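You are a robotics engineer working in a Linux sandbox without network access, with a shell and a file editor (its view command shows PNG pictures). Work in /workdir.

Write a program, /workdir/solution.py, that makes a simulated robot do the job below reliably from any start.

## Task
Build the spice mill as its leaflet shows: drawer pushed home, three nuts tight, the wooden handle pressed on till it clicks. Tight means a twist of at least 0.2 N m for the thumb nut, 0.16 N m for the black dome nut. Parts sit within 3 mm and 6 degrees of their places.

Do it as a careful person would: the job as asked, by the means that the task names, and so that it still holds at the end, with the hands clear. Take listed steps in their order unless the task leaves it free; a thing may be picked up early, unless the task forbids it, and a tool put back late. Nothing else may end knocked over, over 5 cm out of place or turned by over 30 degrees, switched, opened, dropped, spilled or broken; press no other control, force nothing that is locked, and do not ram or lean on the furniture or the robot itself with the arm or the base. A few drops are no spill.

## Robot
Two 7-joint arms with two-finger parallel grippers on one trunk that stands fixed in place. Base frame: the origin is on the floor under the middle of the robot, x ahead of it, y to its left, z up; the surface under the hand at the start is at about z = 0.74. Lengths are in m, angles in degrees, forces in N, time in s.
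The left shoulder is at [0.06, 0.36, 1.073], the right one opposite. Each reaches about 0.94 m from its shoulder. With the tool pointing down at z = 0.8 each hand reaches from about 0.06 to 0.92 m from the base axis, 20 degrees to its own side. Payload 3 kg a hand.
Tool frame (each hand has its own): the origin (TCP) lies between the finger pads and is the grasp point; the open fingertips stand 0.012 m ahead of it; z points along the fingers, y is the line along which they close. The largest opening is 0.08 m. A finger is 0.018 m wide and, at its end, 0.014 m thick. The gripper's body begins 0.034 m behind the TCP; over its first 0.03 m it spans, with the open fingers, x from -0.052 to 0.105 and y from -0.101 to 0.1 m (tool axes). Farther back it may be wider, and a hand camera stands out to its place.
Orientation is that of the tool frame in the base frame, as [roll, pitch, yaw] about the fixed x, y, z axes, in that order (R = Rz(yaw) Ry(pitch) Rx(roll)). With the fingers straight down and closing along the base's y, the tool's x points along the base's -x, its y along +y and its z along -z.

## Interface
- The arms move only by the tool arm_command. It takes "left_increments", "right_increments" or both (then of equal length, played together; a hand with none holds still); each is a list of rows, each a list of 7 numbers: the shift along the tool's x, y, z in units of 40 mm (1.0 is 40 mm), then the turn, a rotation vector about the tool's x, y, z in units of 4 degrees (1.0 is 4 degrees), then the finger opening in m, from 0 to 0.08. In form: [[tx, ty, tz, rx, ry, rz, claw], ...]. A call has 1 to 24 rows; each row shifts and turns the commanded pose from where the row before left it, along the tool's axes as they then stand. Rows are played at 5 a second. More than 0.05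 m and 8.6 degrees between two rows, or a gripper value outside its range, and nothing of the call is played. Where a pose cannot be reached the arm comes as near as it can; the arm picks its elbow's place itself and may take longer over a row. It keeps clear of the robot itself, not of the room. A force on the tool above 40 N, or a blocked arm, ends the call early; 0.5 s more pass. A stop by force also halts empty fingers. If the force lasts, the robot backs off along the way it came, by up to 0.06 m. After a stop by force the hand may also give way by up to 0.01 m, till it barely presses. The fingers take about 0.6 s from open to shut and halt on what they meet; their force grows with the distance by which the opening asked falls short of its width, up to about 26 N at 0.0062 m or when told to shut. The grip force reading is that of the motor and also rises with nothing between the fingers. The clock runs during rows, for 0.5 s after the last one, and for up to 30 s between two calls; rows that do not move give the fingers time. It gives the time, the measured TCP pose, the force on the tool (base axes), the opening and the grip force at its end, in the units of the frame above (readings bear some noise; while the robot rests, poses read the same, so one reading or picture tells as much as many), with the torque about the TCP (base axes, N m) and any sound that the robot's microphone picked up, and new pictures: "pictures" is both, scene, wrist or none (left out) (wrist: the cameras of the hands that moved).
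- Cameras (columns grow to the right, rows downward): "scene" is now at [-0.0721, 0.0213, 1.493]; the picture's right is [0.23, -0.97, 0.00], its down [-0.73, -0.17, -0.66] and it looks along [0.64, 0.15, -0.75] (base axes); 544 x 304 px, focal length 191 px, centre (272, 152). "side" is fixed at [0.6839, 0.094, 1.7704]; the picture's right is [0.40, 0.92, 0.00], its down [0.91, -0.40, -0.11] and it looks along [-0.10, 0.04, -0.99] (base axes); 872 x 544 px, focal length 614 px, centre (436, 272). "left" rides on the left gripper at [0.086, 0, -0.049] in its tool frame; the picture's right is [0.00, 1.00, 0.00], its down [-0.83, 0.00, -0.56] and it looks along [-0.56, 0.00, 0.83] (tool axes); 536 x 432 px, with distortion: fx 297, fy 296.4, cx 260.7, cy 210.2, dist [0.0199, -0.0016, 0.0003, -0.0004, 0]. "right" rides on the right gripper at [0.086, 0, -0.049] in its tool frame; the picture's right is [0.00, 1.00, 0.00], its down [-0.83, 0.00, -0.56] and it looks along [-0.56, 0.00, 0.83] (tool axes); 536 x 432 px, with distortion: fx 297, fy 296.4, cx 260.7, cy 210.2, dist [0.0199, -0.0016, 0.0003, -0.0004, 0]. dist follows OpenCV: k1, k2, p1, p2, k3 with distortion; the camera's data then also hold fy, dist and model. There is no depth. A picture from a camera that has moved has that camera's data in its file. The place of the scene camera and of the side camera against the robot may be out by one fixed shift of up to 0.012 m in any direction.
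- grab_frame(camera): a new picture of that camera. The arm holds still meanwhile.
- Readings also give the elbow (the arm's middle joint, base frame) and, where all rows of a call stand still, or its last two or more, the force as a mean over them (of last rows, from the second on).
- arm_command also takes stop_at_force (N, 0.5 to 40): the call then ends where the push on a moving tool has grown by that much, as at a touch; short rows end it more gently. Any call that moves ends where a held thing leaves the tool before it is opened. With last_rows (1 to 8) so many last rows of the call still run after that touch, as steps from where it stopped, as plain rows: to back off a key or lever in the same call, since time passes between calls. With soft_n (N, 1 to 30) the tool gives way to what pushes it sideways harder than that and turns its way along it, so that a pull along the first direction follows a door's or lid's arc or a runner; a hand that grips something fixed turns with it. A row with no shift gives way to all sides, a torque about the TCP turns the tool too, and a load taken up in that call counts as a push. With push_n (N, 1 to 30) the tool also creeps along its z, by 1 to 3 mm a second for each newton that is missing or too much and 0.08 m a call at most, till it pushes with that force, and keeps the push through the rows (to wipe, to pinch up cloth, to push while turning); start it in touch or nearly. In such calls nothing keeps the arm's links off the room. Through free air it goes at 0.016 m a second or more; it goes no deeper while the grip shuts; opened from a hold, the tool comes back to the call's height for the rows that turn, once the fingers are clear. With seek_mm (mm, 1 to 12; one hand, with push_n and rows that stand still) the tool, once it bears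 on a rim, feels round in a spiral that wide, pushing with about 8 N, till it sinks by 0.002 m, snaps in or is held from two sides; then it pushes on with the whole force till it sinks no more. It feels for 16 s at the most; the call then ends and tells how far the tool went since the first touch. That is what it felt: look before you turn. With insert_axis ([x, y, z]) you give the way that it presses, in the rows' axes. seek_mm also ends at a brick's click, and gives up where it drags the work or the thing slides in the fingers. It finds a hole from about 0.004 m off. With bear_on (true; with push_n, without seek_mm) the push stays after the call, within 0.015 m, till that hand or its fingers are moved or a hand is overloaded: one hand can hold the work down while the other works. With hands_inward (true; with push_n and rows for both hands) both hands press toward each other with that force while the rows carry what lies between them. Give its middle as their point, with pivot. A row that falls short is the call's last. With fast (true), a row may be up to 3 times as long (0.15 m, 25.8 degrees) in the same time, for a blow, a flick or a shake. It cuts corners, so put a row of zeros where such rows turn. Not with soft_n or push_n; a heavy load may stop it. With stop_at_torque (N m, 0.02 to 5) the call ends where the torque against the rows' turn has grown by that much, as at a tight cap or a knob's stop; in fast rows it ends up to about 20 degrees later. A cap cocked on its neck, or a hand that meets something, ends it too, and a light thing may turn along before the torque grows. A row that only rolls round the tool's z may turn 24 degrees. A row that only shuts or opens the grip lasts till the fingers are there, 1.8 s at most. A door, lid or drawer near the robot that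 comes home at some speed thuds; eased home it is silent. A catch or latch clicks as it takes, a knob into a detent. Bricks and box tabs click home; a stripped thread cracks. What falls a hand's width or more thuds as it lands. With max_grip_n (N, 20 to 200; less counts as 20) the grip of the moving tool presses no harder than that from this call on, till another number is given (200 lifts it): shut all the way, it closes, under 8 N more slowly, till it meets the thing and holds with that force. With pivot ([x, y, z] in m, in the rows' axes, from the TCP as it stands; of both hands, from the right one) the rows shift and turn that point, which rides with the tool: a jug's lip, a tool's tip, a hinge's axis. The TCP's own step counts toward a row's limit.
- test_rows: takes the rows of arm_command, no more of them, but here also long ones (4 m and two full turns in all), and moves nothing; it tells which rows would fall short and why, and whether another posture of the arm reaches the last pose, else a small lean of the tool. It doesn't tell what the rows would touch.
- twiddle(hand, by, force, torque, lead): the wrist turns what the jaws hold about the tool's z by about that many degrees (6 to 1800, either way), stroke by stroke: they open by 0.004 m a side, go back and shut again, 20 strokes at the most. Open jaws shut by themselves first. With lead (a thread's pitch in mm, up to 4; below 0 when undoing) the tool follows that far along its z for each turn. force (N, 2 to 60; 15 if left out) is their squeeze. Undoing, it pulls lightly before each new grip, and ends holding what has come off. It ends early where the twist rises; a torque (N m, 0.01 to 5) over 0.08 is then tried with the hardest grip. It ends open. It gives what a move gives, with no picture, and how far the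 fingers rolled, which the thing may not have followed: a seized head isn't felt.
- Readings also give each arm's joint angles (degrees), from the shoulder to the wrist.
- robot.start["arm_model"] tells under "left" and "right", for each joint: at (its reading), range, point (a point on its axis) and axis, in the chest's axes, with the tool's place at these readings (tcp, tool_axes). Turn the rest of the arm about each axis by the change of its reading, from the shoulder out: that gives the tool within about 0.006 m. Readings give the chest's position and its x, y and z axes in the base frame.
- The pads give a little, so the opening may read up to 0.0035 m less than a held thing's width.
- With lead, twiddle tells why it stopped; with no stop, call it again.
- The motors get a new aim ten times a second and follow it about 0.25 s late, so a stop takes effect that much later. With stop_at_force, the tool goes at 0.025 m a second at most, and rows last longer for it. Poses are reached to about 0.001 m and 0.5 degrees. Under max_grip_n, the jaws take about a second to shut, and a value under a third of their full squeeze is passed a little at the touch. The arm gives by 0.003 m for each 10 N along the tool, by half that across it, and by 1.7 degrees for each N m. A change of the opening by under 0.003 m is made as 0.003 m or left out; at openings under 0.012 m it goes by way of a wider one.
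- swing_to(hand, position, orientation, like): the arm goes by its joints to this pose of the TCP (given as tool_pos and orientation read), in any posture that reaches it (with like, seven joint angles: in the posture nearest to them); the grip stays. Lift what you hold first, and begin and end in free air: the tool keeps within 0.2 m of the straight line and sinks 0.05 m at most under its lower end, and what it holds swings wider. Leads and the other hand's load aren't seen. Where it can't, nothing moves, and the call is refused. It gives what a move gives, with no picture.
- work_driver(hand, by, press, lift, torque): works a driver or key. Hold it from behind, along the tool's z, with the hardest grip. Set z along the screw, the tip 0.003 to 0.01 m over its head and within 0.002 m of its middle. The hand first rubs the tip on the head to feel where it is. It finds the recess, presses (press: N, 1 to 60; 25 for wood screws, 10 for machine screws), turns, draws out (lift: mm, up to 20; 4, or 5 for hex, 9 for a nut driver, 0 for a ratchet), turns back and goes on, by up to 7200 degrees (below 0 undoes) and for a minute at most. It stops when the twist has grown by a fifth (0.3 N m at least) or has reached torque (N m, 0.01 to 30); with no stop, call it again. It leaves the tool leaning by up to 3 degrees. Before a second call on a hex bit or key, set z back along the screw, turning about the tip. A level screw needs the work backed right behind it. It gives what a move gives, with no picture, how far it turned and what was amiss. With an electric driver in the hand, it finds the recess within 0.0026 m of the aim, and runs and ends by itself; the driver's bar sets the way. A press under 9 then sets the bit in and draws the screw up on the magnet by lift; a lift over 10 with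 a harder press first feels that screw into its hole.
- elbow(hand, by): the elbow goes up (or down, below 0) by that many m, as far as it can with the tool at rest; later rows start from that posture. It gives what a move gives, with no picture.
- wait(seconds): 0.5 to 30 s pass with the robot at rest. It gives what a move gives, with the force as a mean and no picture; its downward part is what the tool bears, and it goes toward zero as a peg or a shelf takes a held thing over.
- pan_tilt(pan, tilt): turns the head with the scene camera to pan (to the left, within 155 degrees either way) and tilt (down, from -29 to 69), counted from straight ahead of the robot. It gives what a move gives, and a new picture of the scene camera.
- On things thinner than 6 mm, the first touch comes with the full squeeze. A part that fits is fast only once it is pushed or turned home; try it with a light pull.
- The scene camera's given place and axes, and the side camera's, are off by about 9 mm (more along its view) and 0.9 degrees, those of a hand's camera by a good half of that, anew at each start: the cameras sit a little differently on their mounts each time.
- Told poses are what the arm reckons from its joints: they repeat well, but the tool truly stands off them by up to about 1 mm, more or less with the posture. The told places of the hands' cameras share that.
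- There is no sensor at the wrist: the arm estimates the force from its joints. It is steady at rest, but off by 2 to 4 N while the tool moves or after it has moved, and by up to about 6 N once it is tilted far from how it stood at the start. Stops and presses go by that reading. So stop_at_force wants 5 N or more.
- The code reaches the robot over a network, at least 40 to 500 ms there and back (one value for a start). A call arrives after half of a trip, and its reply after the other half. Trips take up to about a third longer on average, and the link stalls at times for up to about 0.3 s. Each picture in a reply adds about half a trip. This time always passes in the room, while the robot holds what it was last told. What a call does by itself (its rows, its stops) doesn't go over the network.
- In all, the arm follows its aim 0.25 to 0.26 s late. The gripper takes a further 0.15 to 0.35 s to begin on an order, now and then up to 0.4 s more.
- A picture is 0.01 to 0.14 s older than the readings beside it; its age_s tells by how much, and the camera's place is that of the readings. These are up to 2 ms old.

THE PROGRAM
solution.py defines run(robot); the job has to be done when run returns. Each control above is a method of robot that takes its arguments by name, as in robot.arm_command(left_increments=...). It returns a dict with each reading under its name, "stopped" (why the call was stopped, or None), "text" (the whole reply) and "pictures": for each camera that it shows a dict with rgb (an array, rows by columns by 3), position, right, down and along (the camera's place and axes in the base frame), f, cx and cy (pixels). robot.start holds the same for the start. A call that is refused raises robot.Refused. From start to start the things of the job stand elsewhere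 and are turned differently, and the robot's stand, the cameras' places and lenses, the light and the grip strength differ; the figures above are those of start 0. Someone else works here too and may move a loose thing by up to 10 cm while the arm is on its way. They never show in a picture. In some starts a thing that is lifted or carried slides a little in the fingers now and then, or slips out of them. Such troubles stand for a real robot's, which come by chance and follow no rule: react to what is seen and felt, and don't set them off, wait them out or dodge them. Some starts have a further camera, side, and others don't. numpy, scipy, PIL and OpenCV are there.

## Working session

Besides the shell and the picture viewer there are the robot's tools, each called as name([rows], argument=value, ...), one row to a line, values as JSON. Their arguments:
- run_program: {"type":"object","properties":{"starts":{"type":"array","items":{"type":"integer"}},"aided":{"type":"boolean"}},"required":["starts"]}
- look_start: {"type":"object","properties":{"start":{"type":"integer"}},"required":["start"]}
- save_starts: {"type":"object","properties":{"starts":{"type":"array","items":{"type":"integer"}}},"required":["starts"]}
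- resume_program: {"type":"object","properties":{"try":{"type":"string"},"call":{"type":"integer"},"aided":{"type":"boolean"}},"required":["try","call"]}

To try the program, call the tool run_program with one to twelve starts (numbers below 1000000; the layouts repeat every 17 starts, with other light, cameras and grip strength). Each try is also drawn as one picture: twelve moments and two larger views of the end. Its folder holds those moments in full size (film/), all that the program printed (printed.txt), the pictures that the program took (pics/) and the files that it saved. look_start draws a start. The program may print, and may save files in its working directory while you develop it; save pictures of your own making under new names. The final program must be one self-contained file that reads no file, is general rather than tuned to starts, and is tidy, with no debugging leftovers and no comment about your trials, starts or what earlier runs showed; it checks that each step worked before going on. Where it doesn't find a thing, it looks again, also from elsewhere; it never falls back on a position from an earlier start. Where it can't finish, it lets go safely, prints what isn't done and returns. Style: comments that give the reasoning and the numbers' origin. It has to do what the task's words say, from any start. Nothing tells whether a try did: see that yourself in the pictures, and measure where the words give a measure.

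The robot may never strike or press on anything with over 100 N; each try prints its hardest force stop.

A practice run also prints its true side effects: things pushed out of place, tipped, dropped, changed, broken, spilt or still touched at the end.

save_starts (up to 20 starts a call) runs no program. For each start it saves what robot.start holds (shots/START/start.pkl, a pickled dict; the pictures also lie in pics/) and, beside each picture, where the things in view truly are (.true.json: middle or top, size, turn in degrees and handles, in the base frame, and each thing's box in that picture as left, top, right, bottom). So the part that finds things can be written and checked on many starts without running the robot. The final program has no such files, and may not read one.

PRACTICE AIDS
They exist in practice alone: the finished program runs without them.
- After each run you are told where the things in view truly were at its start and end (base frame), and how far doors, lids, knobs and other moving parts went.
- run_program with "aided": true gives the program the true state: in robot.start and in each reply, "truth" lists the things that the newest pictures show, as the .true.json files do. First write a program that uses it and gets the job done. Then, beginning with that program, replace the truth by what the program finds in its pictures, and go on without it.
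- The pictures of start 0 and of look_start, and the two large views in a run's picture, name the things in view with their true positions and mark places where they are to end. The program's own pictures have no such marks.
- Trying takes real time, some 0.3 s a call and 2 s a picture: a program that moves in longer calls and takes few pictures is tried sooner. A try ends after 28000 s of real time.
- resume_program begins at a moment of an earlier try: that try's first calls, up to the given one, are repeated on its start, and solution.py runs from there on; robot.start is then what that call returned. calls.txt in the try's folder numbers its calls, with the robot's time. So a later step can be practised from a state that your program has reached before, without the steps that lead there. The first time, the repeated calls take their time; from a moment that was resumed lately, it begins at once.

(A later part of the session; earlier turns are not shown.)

```bash
cd /workdir && grep -E "in hand|took" runs/034_start27/log.txt | cut -c1-150; awk '/== .* handle/{p=1} p' runs/034_start27/log.txt | cut -c1-140
```

```text
  #67 took drawer right lean 20 width 56.0 cost 2.9
   #69 in hand [0.5, -0.2, -1.2] [0.1, 0.2, -0.4] ev 0.55 err [-1.2, 0.3, 0.3] yaw -0.4 tilt 0/0
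  #94 took ring left lean 0 width 45.4 cost 0.2
   #98 in hand [-0.7, 0.1, -0.8] [0.0, -0.6, 0.0] ev 0.26 err [0.5, 0.9, -0.8] tilt 1/0
  #110 took spindle left lean 0 width 7.8 cost 0.0
   #114 in hand [-0.0, 0.2, -0.7] [-0.1, -0.6, -0.0] ev 0.45 err [1.6, -0.4, -0.8] tilt 1/0
  #126 took hopper left lean 36 width 5.7 cost 0.2
   #130 in hand [-0.2, 0.3, 0.0] [-0.8, 0.4, -0.0] ev 0.50 err [0.4, 0.8, -0.4] tilt 1/1
  #144 took bar left lean 15 width 21.7 cost 0.3
   #147 in hand [-0.2, 0.2, 0.3] [0.0, 0.1, -0.2] ev 0.61 err [0.5, 0.1, -0.3] yaw 0.5 tilt 0/0
  #161 took nut left lean 0 width 26.2 cost 0.2
   #165 in hand [-0.2, 0.2, -0.7] [-0.0, 0.4, 0.0] ev 0.55 err [1.2, 1.4, -0.3] tilt 0/0
  #189 took nut left lean 0 width 26.3 cost 0.1
   #192 in hand [-0.7, 0.1, -0.8] [-0.0, 0.4, 0.0] ev 0.31 err [0.8, 1.2, 1.0] tilt 0/0
  #216 took washer right lean 37 width 24.2 cost 2.3
   #220 in hand [-1.1, -0.0, -0.6] [-0.0, 0.1, -0.0] ev 0.02 err [-1.1, 0.3, 0.2] tilt 0/1
  #235 took collar left lean 0 width 24.4 cost 0.2
   #238 in hand [-0.4, 0.1, -1.0] [0.0, -0.3, -0.0] ev 0.46 err [0.6, 0.9, 0.1] tilt 1/0
  #249 took crank left lean 6 width 24.8 cost 2.9
   #253 in hand [2.5, 0.1, 0.9] [-0.1, 1.8, 0.2] ev 0.45 err [3.2, 2.7, -0.5] yaw 0.1 tilt 2/9
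  #275 took dome left lean 15 width 24.6 cost 0.1
   #278 in hand [-0.0, 0.2, -1.2] [-0.0, -0.1, 0.0] ev 0.53 err [1.5, 1.2, 0.0] tilt 0/0
  #376 took handle left lean 40 width 26.6 cost 0.6
   #380 in hand [0.1, -0.2, 0.2] [0.0, 0.4, 0.0] ev 0.17 err [0.6, 1.5, -0.7] tilt 2/2
== #356 t=1159 handle
   #361 measure casex12 1v edge 0.62 col 0.30 ok err [1.3, 0.5, -0.0] yaw 0.4 tilt 0/0
   #361 measure crankx1 1v edge 0.66 col 0.66 ok err [0.3, 1.3, -0.1] yaw 0.1 tilt 2/1
   crank -151.3 d-s 177 s-c -2 c-m -151
   #369 measure casex12 1v edge 0.67 col 0.60 ok err [1.2, 0.7, -0.0] yaw 0.3 tilt 0/0
   #369 measure crankx1 1v edge 0.63 col 0.77 ok err [1.6, -0.6, -0.7] yaw 0.5 tilt 2/1
   crank 0.2 d-s 176 s-c -1 c-m 0
   #372 measure handlex1 1v edge 0.81 col 0.68 ok err [0.4, 1.9, -0.3] tilt 78/78
  #376 took handle left lean 40 width 26.6 cost 0.6
   #380 measure casex12 1v edge 0.53 col 0.10 ok err [0.0, 0.2, -0.0] yaw -1.7 tilt 0/0
   #380 in hand [0.1, -0.2, 0.2] [0.0, 0.4, 0.0] ev 0.17 err [0.6, 1.5, -0.7] tilt 2/2
    #382 feel short 14.6
   #388 measure casex13 1v edge 0.31 col 0.10 NO err [0.0, 0.2, -0.0] yaw -1.7 tilt 0/0
PRINT Attempt 1 at the handle failed: the mill is not where it was.
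   #435 measure casex13 5v edge 0.58 col 0.59 ok err [1.0, 0.6, -0.0] yaw -0.1 tilt 0/0
  #435 survey missing [] [0.569 0.194] -106
== #435 t=1286 handle
   #438 measure casex13 1v edge 0.68 col 0.30 ok err [-1.0, 0.4, -0.0] yaw 0.3 tilt 0/0
   #438 measure handlex1 1v edge 0.65 col 0.63 ok err [0.4, 0.6, 2.6] tilt 2/2
   inspect handle [-1.1, -1.8, 5.6]
PRINT Attempt 2 at the handle failed: the handle stands 4 mm too high.
   #485 measure casex12 5v edge 0.60 col 0.56 ok err [1.1, 0.4, -0.0] yaw 0.1 tilt 0/0
  #485 survey missing ['handle'] [0.569 0.193] -106
== #485 t=1360 handle
   #489 measure casex12 1v edge 0.58 col 0.56 ok err [1.1, 0.8, -0.0] yaw 0.3 tilt 0/0
   #489 measure crankx1 1v edge 0.10 col 0.51 NO err [2.8, 0.4, -0.6] yaw 2.6 tilt 2/2
PRINT Attempt 3 at the handle failed: the crank does not show on the mill.
   #535 measure casex12 5v edge 0.59 col 0.55 ok err [1.0, 0.6, -0.0] yaw 0.1 tilt 0/0
  #535 survey missing ['handle'] [0.569 0.194] -106
== #535 t=1438 handle
   #538 measure casex12 1v edge 0.58 col 0.34 ok err [-1.3, 0.3, -0.0] yaw -0.1 tilt 0/0
   #538 measure crankx1 1v edge 0.45 col 0.56 ok err [-3.8, 0.8, -3.9] yaw -3.1 tilt 7/2
   crank -5.1 d-s 176 s-c -1 c-m -2
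   #545 measure casex12 1v edge 0.63 col 0.37 ok err [-0.9, 0.8, -0.0] yaw 0.2 tilt 0/0
   #545 measure crankx1 1v edge 0.45 col 0.56 ok err [-4.0, -0.5, -3.0] yaw -2.8 tilt 6/1
   crank -3.0 d-s 177 s-c 1 c-m 0
   #549 measure casex12 1v edge 0.62 col 0.60 ok err [1.2, 0.6, -0.0] yaw 0.4 tilt 0/0
   #549 measure crankx1 1v edge 0.47 col 0.57 ok err [1.0, -1.1, -0.8] yaw 1.2 tilt 3/1
   crank 0.8 d-s 177 s-c 1 c-m 0
PRINT Attempt 4 at the handle failed: no handle is in sight.
PRINT Not done: handle 550 calls, t=1478, cpu 173
```

```bash
cd /workdir && wc -l src/*
```

```text
   24 src/a_head.py
   96 src/b_geom.py
  167 src/c_shape.py
  144 src/d_parts.py
  156 src/e_view.py
  144 src/e_wfit.py
  135 src/e_xfind.py
  197 src/f_arm.py
  146 src/g_room.py
  217 src/h_plan.py
  223 src/i_job.py
  275 src/j_build.py
 1924 total
```

```bash
cd /workdir && cat src/a_head* src/b_geom* src/c_shape* src/d_parts*
```

```text
"""Builds the spice mill in the twelve steps of its leaflet.

The hand cameras survey the table, which calibrates them, shows the parts and
gives a map of all else that stands there.  Each part is then looked at from
close by, gripped, measured in the fingers, lowered onto the mill by feel and
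looked at again.  A step that fails is begun anew from a fresh look.
"""
from functools import cached_property, lru_cache, wraps
from itertools import product

import cv2
import numpy as np
from numpy.linalg import inv, norm
from scipy.optimize import least_squares
from scipy.spatial.transform import Rotation

MM = 0.001
TABLE = 0.74   # as the task gives it; the survey measures it anew


class Trouble(Exception):
    """A step went otherwise than planned."""


# ---------------------------------------------------------------------------
# Poses are 4 x 4 matrices; lengths are in m and angles in degrees.
# ---------------------------------------------------------------------------

def turn(axis, angle):
    """Rotation about the axis 0, 1 or 2; an array of angles gives a stack."""
    a = np.radians(angle)
    i, j = (axis + 1) % 3, (axis + 2) % 3
    T = np.tile(np.eye(4), np.shape(a) + (1, 1))
    T[..., i, i] = T[..., j, j] = np.cos(a)
    T[..., j, i] = np.sin(a)
    T[..., i, j] = -np.sin(a)
    return T


def rx(angle):
    return turn(0, angle)


def ry(angle):
    return turn(1, angle)


def rz(angle):
    return turn(2, angle)


def shift(x=0.0, y=0.0, z=0.0):
    T = np.eye(4)
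    T[:3, 3] = x, y, z
    return T


def mm(x=0.0, y=0.0, z=0.0):
    return shift(x * MM, y * MM, z * MM)


def pose(position, rotation):
    T = shift(*position)
    T[:3, :3] = rotation
    return T


def twist(v):
    """The pose of a shift v[:3] with a rotation vector v[3:] (radians)."""
    T = np.tile(np.eye(4), v.shape[:-1] + (1, 1))
    T[..., :3, :3], T[..., :3, 3] = Rotation.from_rotvec(v[..., 3:]).as_matrix(), v[..., :3]
    return T


def apply(T, points):
    return points @ np.swapaxes(T[..., :3, :3], -1, -2) + T[..., None, :3, 3]


def rotvec(T):
    return Rotation.from_matrix(T[:3, :3]).as_rotvec()


def angle_of(T):
    return np.degrees(norm(rotvec(T)))


def yaw_of(T):
    return np.degrees(np.arctan2(T[1, 0], T[0, 0]))


def tilt_of(T):
    return np.degrees(np.arccos(np.clip(T[2, 2], -1, 1)))


def apart(A, B):
    return norm(A[:3, 3] - B[:3, 3])


def wrap(angle, period=360):
    return (angle + period / 2) % period - period / 2


def unit(v):
    return v / np.maximum(norm(v, axis=-1, keepdims=True), 1e-12)


def between(A, B, share):
    """The pose part of the way from A to B, straight and turning evenly."""
    T = A @ twist(np.r_[0, 0, 0, share * rotvec(inv(A) @ B)])
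    T[:3, 3] = A[:3, 3] + share * (B[:3, 3] - A[:3, 3])
    return T


def steps_to(A, B, step):
    """Poses after A up to B, at most `step` and 5 degrees apart."""
    count = 1 + int(max(apart(A, B) / step, angle_of(inv(A) @ B) / 5))
    return [between(A, B, (k + 1) / count) for k in range(count)]


DOWN = ry(180)   # fingers down, closing along y, camera on the robot's side
# ---------------------------------------------------------------------------
# Shapes.  They are written in mm and serve both for finding a thing in a
# picture (edges, colours) and for keeping clear of it (distances).
# ---------------------------------------------------------------------------

def spread(a, b, step):
    """Evenly spaced points along the line from a to b."""
    n = max(1, int(round(norm(np.subtract(b, a)) / step)))
    return a + np.multiply.outer((np.arange(n) + 0.5) / n, np.subtract(b, a))


# Mean and spread of each material's log brightness, log red to green and log
# blue to green, all against the table's, as the hand cameras show them.
COLOURS = {
    "wood": ((-0.1, 0.06, -0.1), (0.45, 0.035, 0.06)),
    "walnut": ((-0.75, 0.1, 0.03), (0.3, 0.05, 0.1)),
    "black": ((-1.05, -0.22, 0.36), (0.4, 0.07, 0.11)),
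    "iron": ((-0.85, -0.14, 0.22), (0.5, 0.06, 0.11)),
    "steel": ((-0.3, -0.07, 0.19), (0.4, 0.06, 0.08)),
    "brass": ((-0.75, 0.12, -0.68), (0.5, 0.09, 0.28)),
    "copper": ((-1.0, 0.45, -0.33), (0.6, 0.18, 0.2)),
    "red": ((-0.8, 0.85, 0.16), (0.4, 0.28, 0.14)),
    "white": ((0.45, -0.08, 0.12), (0.2, 0.04, 0.06)),
}
BARE = (-0.2, 0, 0), (0.5, 0.025, 0.045)   # the same for the table itself


class Box:
    def __init__(self, x, y, z, colour="black"):
        self.low, self.high = np.array([x, y, z], float).T * MM
        self.colour = colour

    def distance(self, p):
        d = np.maximum(self.low - p, p - self.high)
        return norm(np.maximum(d, 0), axis=-1) + np.minimum(d.max(-1), 0)

    def edges(self, step):
        """Rows of a point and the edge's direction there."""
        rows = []
        for axis in range(3):
            for side in product((False, True), repeat=2):
                a = np.where(np.insert(side, axis, False), self.high, self.low)
                b = np.where(np.insert(side, axis, True), self.high, self.low)
                rows += [np.r_[p, unit(b - a)] for p in spread(a, b, step)]
        return np.array(rows)

    def skin(self, step):
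        """Rows of a point and the outward normal."""
        rows = []
        for axis, out in product(range(3), (-1, 1)):
            ticks = [spread([a], [b], step)[:, 0] for a, b in zip(self.low, self.high)]
            ticks[axis] = [self.high[axis] if out > 0 else self.low[axis]]
            rows += [np.r_[p, out * np.eye(3)[axis]] for p in product(*ticks)]
        return np.array(rows)


class Lathe:
    """A closed (radius, height) outline, counter-clockwise, turned about z."""

    def __init__(self, outline, colour=None, at=np.eye(4)):
        self.corners = np.array(outline, float) * MM
        self.sides = np.roll(self.corners, -1, 0) - self.corners
        self.normals = unit(np.c_[self.sides[:, 1], np.zeros(len(outline)), -self.sides[:, 0]])
        self.sharp = (self.normals * np.roll(self.normals, 1, 0)).sum(1) < np.cos(np.radians(34))
        self.colour, self.at = colour, at
        r, z = self.corners[:, 0].max(), self.corners[:, 1]
        hull = apply(at, np.array(list(product((-r, r), (-r, r), (z.min(), z.max())))))
        self.low, self.high = hull.min(0), hull.max(0)

    def distance(self, p):
        p = (p - self.at[:3, 3]) @ self.at[:3, :3]
        r, z = np.hypot(p[..., 0], p[..., 1]), p[..., 2]
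        nearest, inside = np.full(r.shape, np.inf), np.zeros(r.shape, bool)
        for (r0, z0), (dr, dz) in zip(self.corners, self.sides):
            if r0 == 0 and dr == 0:
                continue
            t = np.clip(((r - r0) * dr + (z - z0) * dz) / (dr * dr + dz * dz), 0, 1)
            nearest = np.minimum(nearest, np.hypot(r - r0 - t * dr, z - z0 - t * dz))
            if dz:
                inside ^= ((z > z0) != (z > z0 + dz)) & (r < r0 + (z - z0) * dr / dz)
        return np.where(inside, -nearest, nearest)

    def ring(self, r, z, direction, count):
        R = (self.at @ rz((np.arange(count) + 0.5) * 360 / count))[:, :3]
        return np.c_[R @ [r, 0, z, 1], R @ np.r_[direction, 0]]

    def edges(self, step):
        return np.vstack([self.ring(r, z, [0, 1, 0], max(16, int(2 * np.pi * r / step)))
                          for r, z in self.corners[self.sharp] if r > 0])

    def bands(self, step):
        """Radius, height and outward normal along the outline."""
        return [(r, z, normal) for corner, side, normal in zip(self.corners, self.sides, self.normals)
                for r, z in spread(corner, corner + side, step) if r > 0]

    def skin(self, step):
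        return np.vstack([self.ring(r, z, normal, max(4, int(2 * np.pi * r / step))) for r, z, normal in self.bands(step)])

    def curved(self, step):
        """The skin every 6 degrees, both round the axis and across the soft corners."""
        soft = [(*self.corners[k], unit(normal)) for k in np.flatnonzero(~self.sharp)
                for normal in spread(self.normals[k - 1], self.normals[k], np.radians(6))]
        return np.vstack([self.ring(r, z, normal, 60) for r, z, normal in self.bands(step) + soft if abs(normal[2]) < 0.99])


def rod(radius, z0, z1, colour=None, at=np.eye(4)):
    return Lathe([(0, z0), (radius, z0), (radius, z1), (0, z1)], colour, at)


def tube(bore, radius, z0, z1, colour):
    return Lathe([(bore, z0), (radius, z0), (radius, z1), (bore, z1)], colour)


class Shape:
    """Solids less cuts, with sample points on the edges and on the skin."""

    def __init__(self, solids, cuts=(), step=2):
        self.solids, self.cuts, self.step = solids, cuts, step * MM
        self.matt = [s for s in solids if s.colour]   # a mirror has no colour, and its edges do not show
        self.low = np.min([s.low for s in solids], 0)
        self.high = np.max([s.high for s in solids], 0)
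        self.middle, self.radius = (self.low + self.high) / 2, norm(self.high - self.low) / 2

    def distance(self, p, within=0.03):
        """Signed distance of points; all that is farther reads as `within`."""
        d = np.full(p.shape[:-1], within)
        for solid in self.solids:
            near = ((p > solid.low - within) & (p < solid.high + within)).all(-1)
            if near.any():
                d[near] = np.minimum(d[near], solid.distance(p[near]))
        for cut in self.cuts:
            near = ((p > cut.low) & (p < cut.high)).all(-1)
            if near.any():
                d[near] = np.maximum(d[near], -cut.distance(p[near]))
        return d

    @cached_property
    def edges(self):
        """Of the eight points round a real edge, an odd number of pairs is solid."""
        rows = np.vstack([s.edges(self.step) for s in [*self.matt, *self.cuts]])
        u = unit(np.cross(rows[:, 3:], [0.31, 0.53, 0.79]))
        v = np.cross(rows[:, 3:], u)
        a = np.radians(np.arange(0, 360, 7.5))[:, None, None]
        solid = (self.distance(rows[:, :3] + 0.2 * MM * (np.cos(a) * u + np.sin(a) * v), MM) < 0).mean(0)
        return rows[(solid > 0.05) & (solid < 0.95) & (np.abs(solid - 0.5) > 0.06)]

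    def exposed(self, rows):
        out = 0.2 * MM * rows[:, 3:6]
        return (self.distance(rows[:, :3] + out, MM) > 0) & (self.distance(rows[:, :3] - out, MM) < 0)

    @cached_property
    def curved(self):
        """Points and normals all round the curved faces, for their outlines."""
        rows = np.vstack([s.curved(self.step) for s in self.matt if isinstance(s, Lathe)] + [np.zeros((0, 6))])
        return rows[self.exposed(rows)]

    @cached_property
    def skin(self):
        """Rows of a point, its normal and the number of its colour."""
        rows = np.vstack([np.insert(s.skin(2 * self.step), 6, [*COLOURS, None].index(s.colour), 1) for s in self.solids])
        return rows[self.exposed(rows)]

    @cached_property
    def dust(self):
        """Points that lie thick enough on the solids to leave no cell of a map out."""
        rows = np.vstack([s.skin(1.3 * MM) for s in self.solids])
        return np.vstack([rows[self.distance(rows[:, :3], MM) < 0.1 * MM, :3], self.edges[:, :3]])
# ---------------------------------------------------------------------------
# The kit.  Sizes were measured in close pictures of the parts.  Each origin
# is the middle of the underside; the case's +x is its open end.
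# ---------------------------------------------------------------------------

CASE = Shape([Box((-78, 78), (-55, 55), (0, 12), "black"), Box((-72, 72), (-47.5, 47.5), (12, 50), "walnut"),
              Box((-78, 78), (-55, 55), (50, 64), "walnut")]
             + [Lathe([(0, 64), (6, 64), (6, 105), (3, 105), (3, 124), (0, 124)], "steel", mm(x)) for x in (-64, 64)],
             [Box((-40, 90), (-28, 28), (12, 50)), rod(23.4, 56, 64), rod(4.3, 50, 56)], step=3)
DRAWER = Shape([Box((-63.5, 38), (-27.5, 27.5), (0, 35.5), "wood"), Box((38, 44.4), (-27.5, 27.5), (0, 35.5), "walnut"),
                Lathe([(0, 44.4), (4, 44.4), (4, 55.5), (8.5, 55.5), (8.5, 64.5), (0, 64.5)], "brass",
                      mm(z=17.7) @ ry(90))],
               [Box((-60, 34.5), (-24, 24), (3, 35.5))], step=3)
RING = Shape([tube(17.2, 22.7, 0, 21, "iron")])
SPINDLE = Shape([Lathe([(0, 0), (4, 0), (4, 8), (15.6, 8), (8.2, 25), (0, 25)], "iron"), rod(4, 25, 82, "steel"),
                 Box((-3, 3), (-3, 3), (82, 91), "steel"), rod(3, 91, 103.5, "steel")])
HOPPER = Shape([Lathe([(23.5, 0), (29, 0), (29, 14), (46, 38), (46, 40), (43, 40), (22, 15), (22, 13)], "copper")], step=3)
BAR = Shape([Box((-76, 76), (-11, 11), (0, 8), "black")], [rod(4.6, 0, 8), rod(3.9, 0, 8, at=mm(-64)), rod(3.9, 0, 8, at=mm(64))])
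NUT = Shape([Lathe([(4, 0), (7.3, 0), (7.3, 5.2), (12.9, 5.2), (12.9, 15), (4, 15)], "brass")])
WASHER = Shape([tube(5, 13, 0, 4, "white")])
COLLAR = Shape([tube(4.7, 12.3, 0, 15, None), tube(4.7, 12.3, 15, 15.5, "steel")])
CRANK = Shape([Box((-12, 12), (-12, 12), (0, 10), "red"), Box((12, 91), (-7, 7), (0, 4), "red"), rod(3, 4, 22, "steel", mm(83.5))],
              [Box((-3.4, 3.4), (-3.4, 3.4), (0, 10))])
DOME = Shape([Lathe([(3, 0), (12.7, 0), (12.7, 12), (11.5, 16.5), (9.5, 18.5), (6.5, 20.5), (3.5, 21.6), (0, 22), (0, 15), (3, 15)], "black")])
HANDLE = Shape([Lathe([(2.8, 0), (9, 0), (9, 18.5), (14, 22.65), (14, 31), (13.4, 33), (12.3, 34.5), (10.5, 35.5), (0, 36), (0, 20), (2.8, 20)], "wood")])
REST = Shape([Box((-35, -25), (-80, 80), (0, 14), "wood"), Box((25, 35), (-80, 80), (0, 14), "wood"), Box((-25, 25), (-7, 7), (0, 7), "wood")], step=3)
HOLDER = Shape([Box((-25, 25), (-25, 25), (0, 18), "wood")], [rod(5, 0, 18)], step=3)


def lying(shape, height, roll=0.0, pitch=0.0):
    """The pose of a shape that is rolled and pitched, with its middle so many mm above the table."""
    return mm(z=height) @ ry(pitch) @ rx(roll) @ shift(*-shape.middle)


class Grasp:
    """The tool's pose in a part's frame, and the part's width there in mm.  A grasp that holds
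    the part `askew` serves only to put it down, where it then falls back to rest."""

    def __init__(self, pose, width, cost=0.0, askew=None):
        self.put, self.pose = pose, pose if askew is None else askew @ pose
        self.width, self.cost = width * MM, cost
        self.opening = self.width + 10 * MM


def fingertips(tip, lean=0, x=0, spin=0):
    """The tool with its fingertips' lowest corner `tip` mm up.  A positive lean lifts the camera."""
    a = np.radians(lean)
    return mm(x, 0, tip + 12 * np.cos(a) + 9 * abs(np.sin(a))) @ rz(spin) @ ry(lean) @ DOWN


def pinches(width, tip, leans=(0, 15, -15, 28, 40, 50), x=0, spins=(0,), cost=0):
    return [Grasp(fingertips(tip, lean, x, spin), width, cost + (lean / 25) ** 2) for lean in leans for spin in spins]


def rolled_pinches(roll):
    """Upright pinches of the hub's and the arm's edges, for a crank that lies rolled over on its lowest corner."""
    askew, aside = mm(z=5) @ rx(-roll) @ mm(z=-11.3), mm(y=3 * np.sin(np.radians(roll)))
    return [Grasp((aside if x else mm()) @ grasp.pose, width, grasp.cost, askew)
            for (x, width), tip in product(((0, 25), (35, 13.5), (65, 13.5)), (2, 4.2))
            for grasp in pinches(width, tip, (0, 20, -20, 40), x, (0, 180), 3.5 + tip / 4)]


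class Kind:
    """`period` is the turn after which a part looks the same (0 if it is round), `rests` are the ways it may
    lie about, and `doubt` is how far it may be from the nearest of them, in mm and degrees.  A find
    needs the `least` evidence, which is about half of what such a part shows in a survey."""

    def __init__(self, name, shape, period, grasps=(), rests=(np.eye(4),), doubt=None, count=1, least=0.3):
        self.name, self.shape, self.period, self.count, self.least = name, shape, period, count, least
        self.grasps = sorted(grasps, key=lambda grasp: grasp.cost)
        self.rests = [shift(*-apply(rest, shape.middle[None])[0, :2]) @ rest for rest in rests]
        self.doubt = np.array(doubt or (2, 2, 0, 0, 0, 3 if period else 0), float)
        self.turns = rz(np.arange(0, 360, period or 15))


class Thing:
    def __init__(self, kind, pose):
        self.kind, self.name, self.shape, self.pose = kind, kind.name, kind.shape, pose
        self.turned = 0   # how far a nut has been screwed on

    @property
    def middle(self):
        return apply(self.pose, self.shape.middle[None])[0]


# Fingers stay clear of what a part sinks into or is laid on, and the palm stays above the spindle's top.
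HANDLE_LIES = lying(HANDLE, 12.7, 0, 77.55)
ON_RAILS = np.eye(4), mm(z=14)
KINDS = {kind.name: kind for kind in (
    Kind("case", CASE, 180, least=0.2),
    # The hopper is wider than the jaws, so it is pinched by its wall, which slopes by 36 degrees.
    Kind("hopper", HOPPER, 0, [Grasp(mm(0, -45, 40) @ rx(36) @ rz(spin) @ DOWN, 6.5) for spin in (0, 180)], least=0.2),
    Kind("drawer", DRAWER, 360, pinches(56, 15, (-20, -12), 34, (180,)) + pinches(56, 15, (30, 42), 34, cost=1)
         + pinches(56, 15, (0, 30), -5, (0, 180), 3) + pinches(10, 24, (0, 25), 39.5, (90, 270), 4), least=0.17),
    Kind("bar", BAR, 180, pinches(22, 1.2, (0, 15), 40, (180,)) + pinches(22, 1.2, (0, 15, 37), 40, cost=0.5), ON_RAILS),
    # A crank that has rolled over is held by the ends of its hub, above the arm.
    Kind("crank", CRANK, 360, pinches(24, 2, spins=(0, 180)) + pinches(24, 5, (0, 20, -20, 37, -37), spins=(90, 270), cost=2)
         + pinches(14, 1, (0, 25), 45, (0, 180), 3) + rolled_pinches(38) + rolled_pinches(-38),
         [lying(CRANK, *way) for way in ((11,), (26,), (21, 0, 11), (15, 38), (15, -38), (22, 38, -8), (22, -38, -8))],
         (2, 2, 3, 8, 6, 4), least=0.26),
    # At 37 degrees a corner of the fingertip is right under the grasp point.
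    Kind("washer", WASHER, 0, pinches(25.5, 1, (0, 37)), ON_RAILS),
    Kind("ring", RING, 0, pinches(45.5, 10), least=0.26),
    Kind("nut", NUT, 0, pinches(26.6, 4.5), count=2),
    Kind("spindle", SPINDLE, 0, pinches(8, 63), least=0.17),
    Kind("dome", DOME, 0, pinches(25.4, 3)),
    Kind("collar", COLLAR, 0, pinches(24.6, 4), least=0.2),
    Kind("rest", REST, 180, least=0.2),
    Kind("holder", HOLDER, 90, least=0.2),
    # The handle lies on its head and the end of its stem, so the hand leans both there and on the mill.
    Kind("handle", HANDLE, 0, [Grasp(mm(z=27) @ ry(lean) @ DOWN @ mm(z=-2.5), 28, cost)
                               for lean, cost in ((-52, 0), (52, 0.5), (-66, 1), (66, 1.5), (-38, 1), (38, 1.5), (-78, 3), (78, 3), (-105, 4), (105, 4))]
         + [Grasp(inv(HANDLE_LIES) @ grasp.pose, 38, grasp.cost) for grasp in pinches(38, 2, (0, 25), 0, (90, 270), 6)],
         [HANDLE_LIES], (2, 2, 0, 0, 0, 8), least=0.24),
)}


class Step:
    """A part's seat in the frame of what it goes `on`, the pose in which the hand lets go of it, and the way in mm
    back from there to where it is clear of the mill.  `slack` is its play when let go, in mm and degrees."""

    def __init__(self, name, seat, back, leave=np.eye(4), wiggle=(), slack=(0.5, 0.5, 2, 0, 0, 0), on="case"):
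        self.kind, self.seat, self.leave = KINDS[name], seat, leave @ seat
        self.wiggle, self.slack, self.on = wiggle, slack, on
        self.back = np.array(back if np.ndim(back) else (0, 0, back)) * MM


# The leaflet's order.  Nuts slide on till 6 mm over their seats, where the thread begins.  The wiggles
# are turns to try: the bar has two studs to meet, and the crank's square hole has 17 degrees of play.
CRANK_SLACK = (0.5, 0.5, 1.5, 1, 4, 6)
STEPS = [
    Step("drawer", mm(30, 0, 12), (64, 0, 0), mm(48, 0, 1), slack=(3, 0.7, 0.5, 0, 0, 1)),
    Step("ring", mm(z=56), 8),
    Step("spindle", mm(z=51), 27, slack=(0.3, 0.3, 2, 1, 1, 0)),
    Step("hopper", mm(z=64), 92),
    Step("bar", mm(z=105), 51, wiggle=(1, -1, 2, -2)),
    Step("nut", mm(64, 0, 113), 6.4, mm(z=5.6)),
    Step("nut", mm(-64, 0, 113), 6.4, mm(z=5.6)),
    Step("washer", mm(z=113), 43),
    Step("collar", mm(z=117), 39),
    Step("crank", mm(z=133), 23, wiggle=(13, 26, 39, -13, -26, -39, 45, 19, -19, 32, -32, 6, -6), slack=CRANK_SLACK),
    Step("dome", mm(z=143), 7, mm(z=6)),
    Step("handle", mm(83.5, 0, 4), 16, mm(z=2), on="crank"),
]
```

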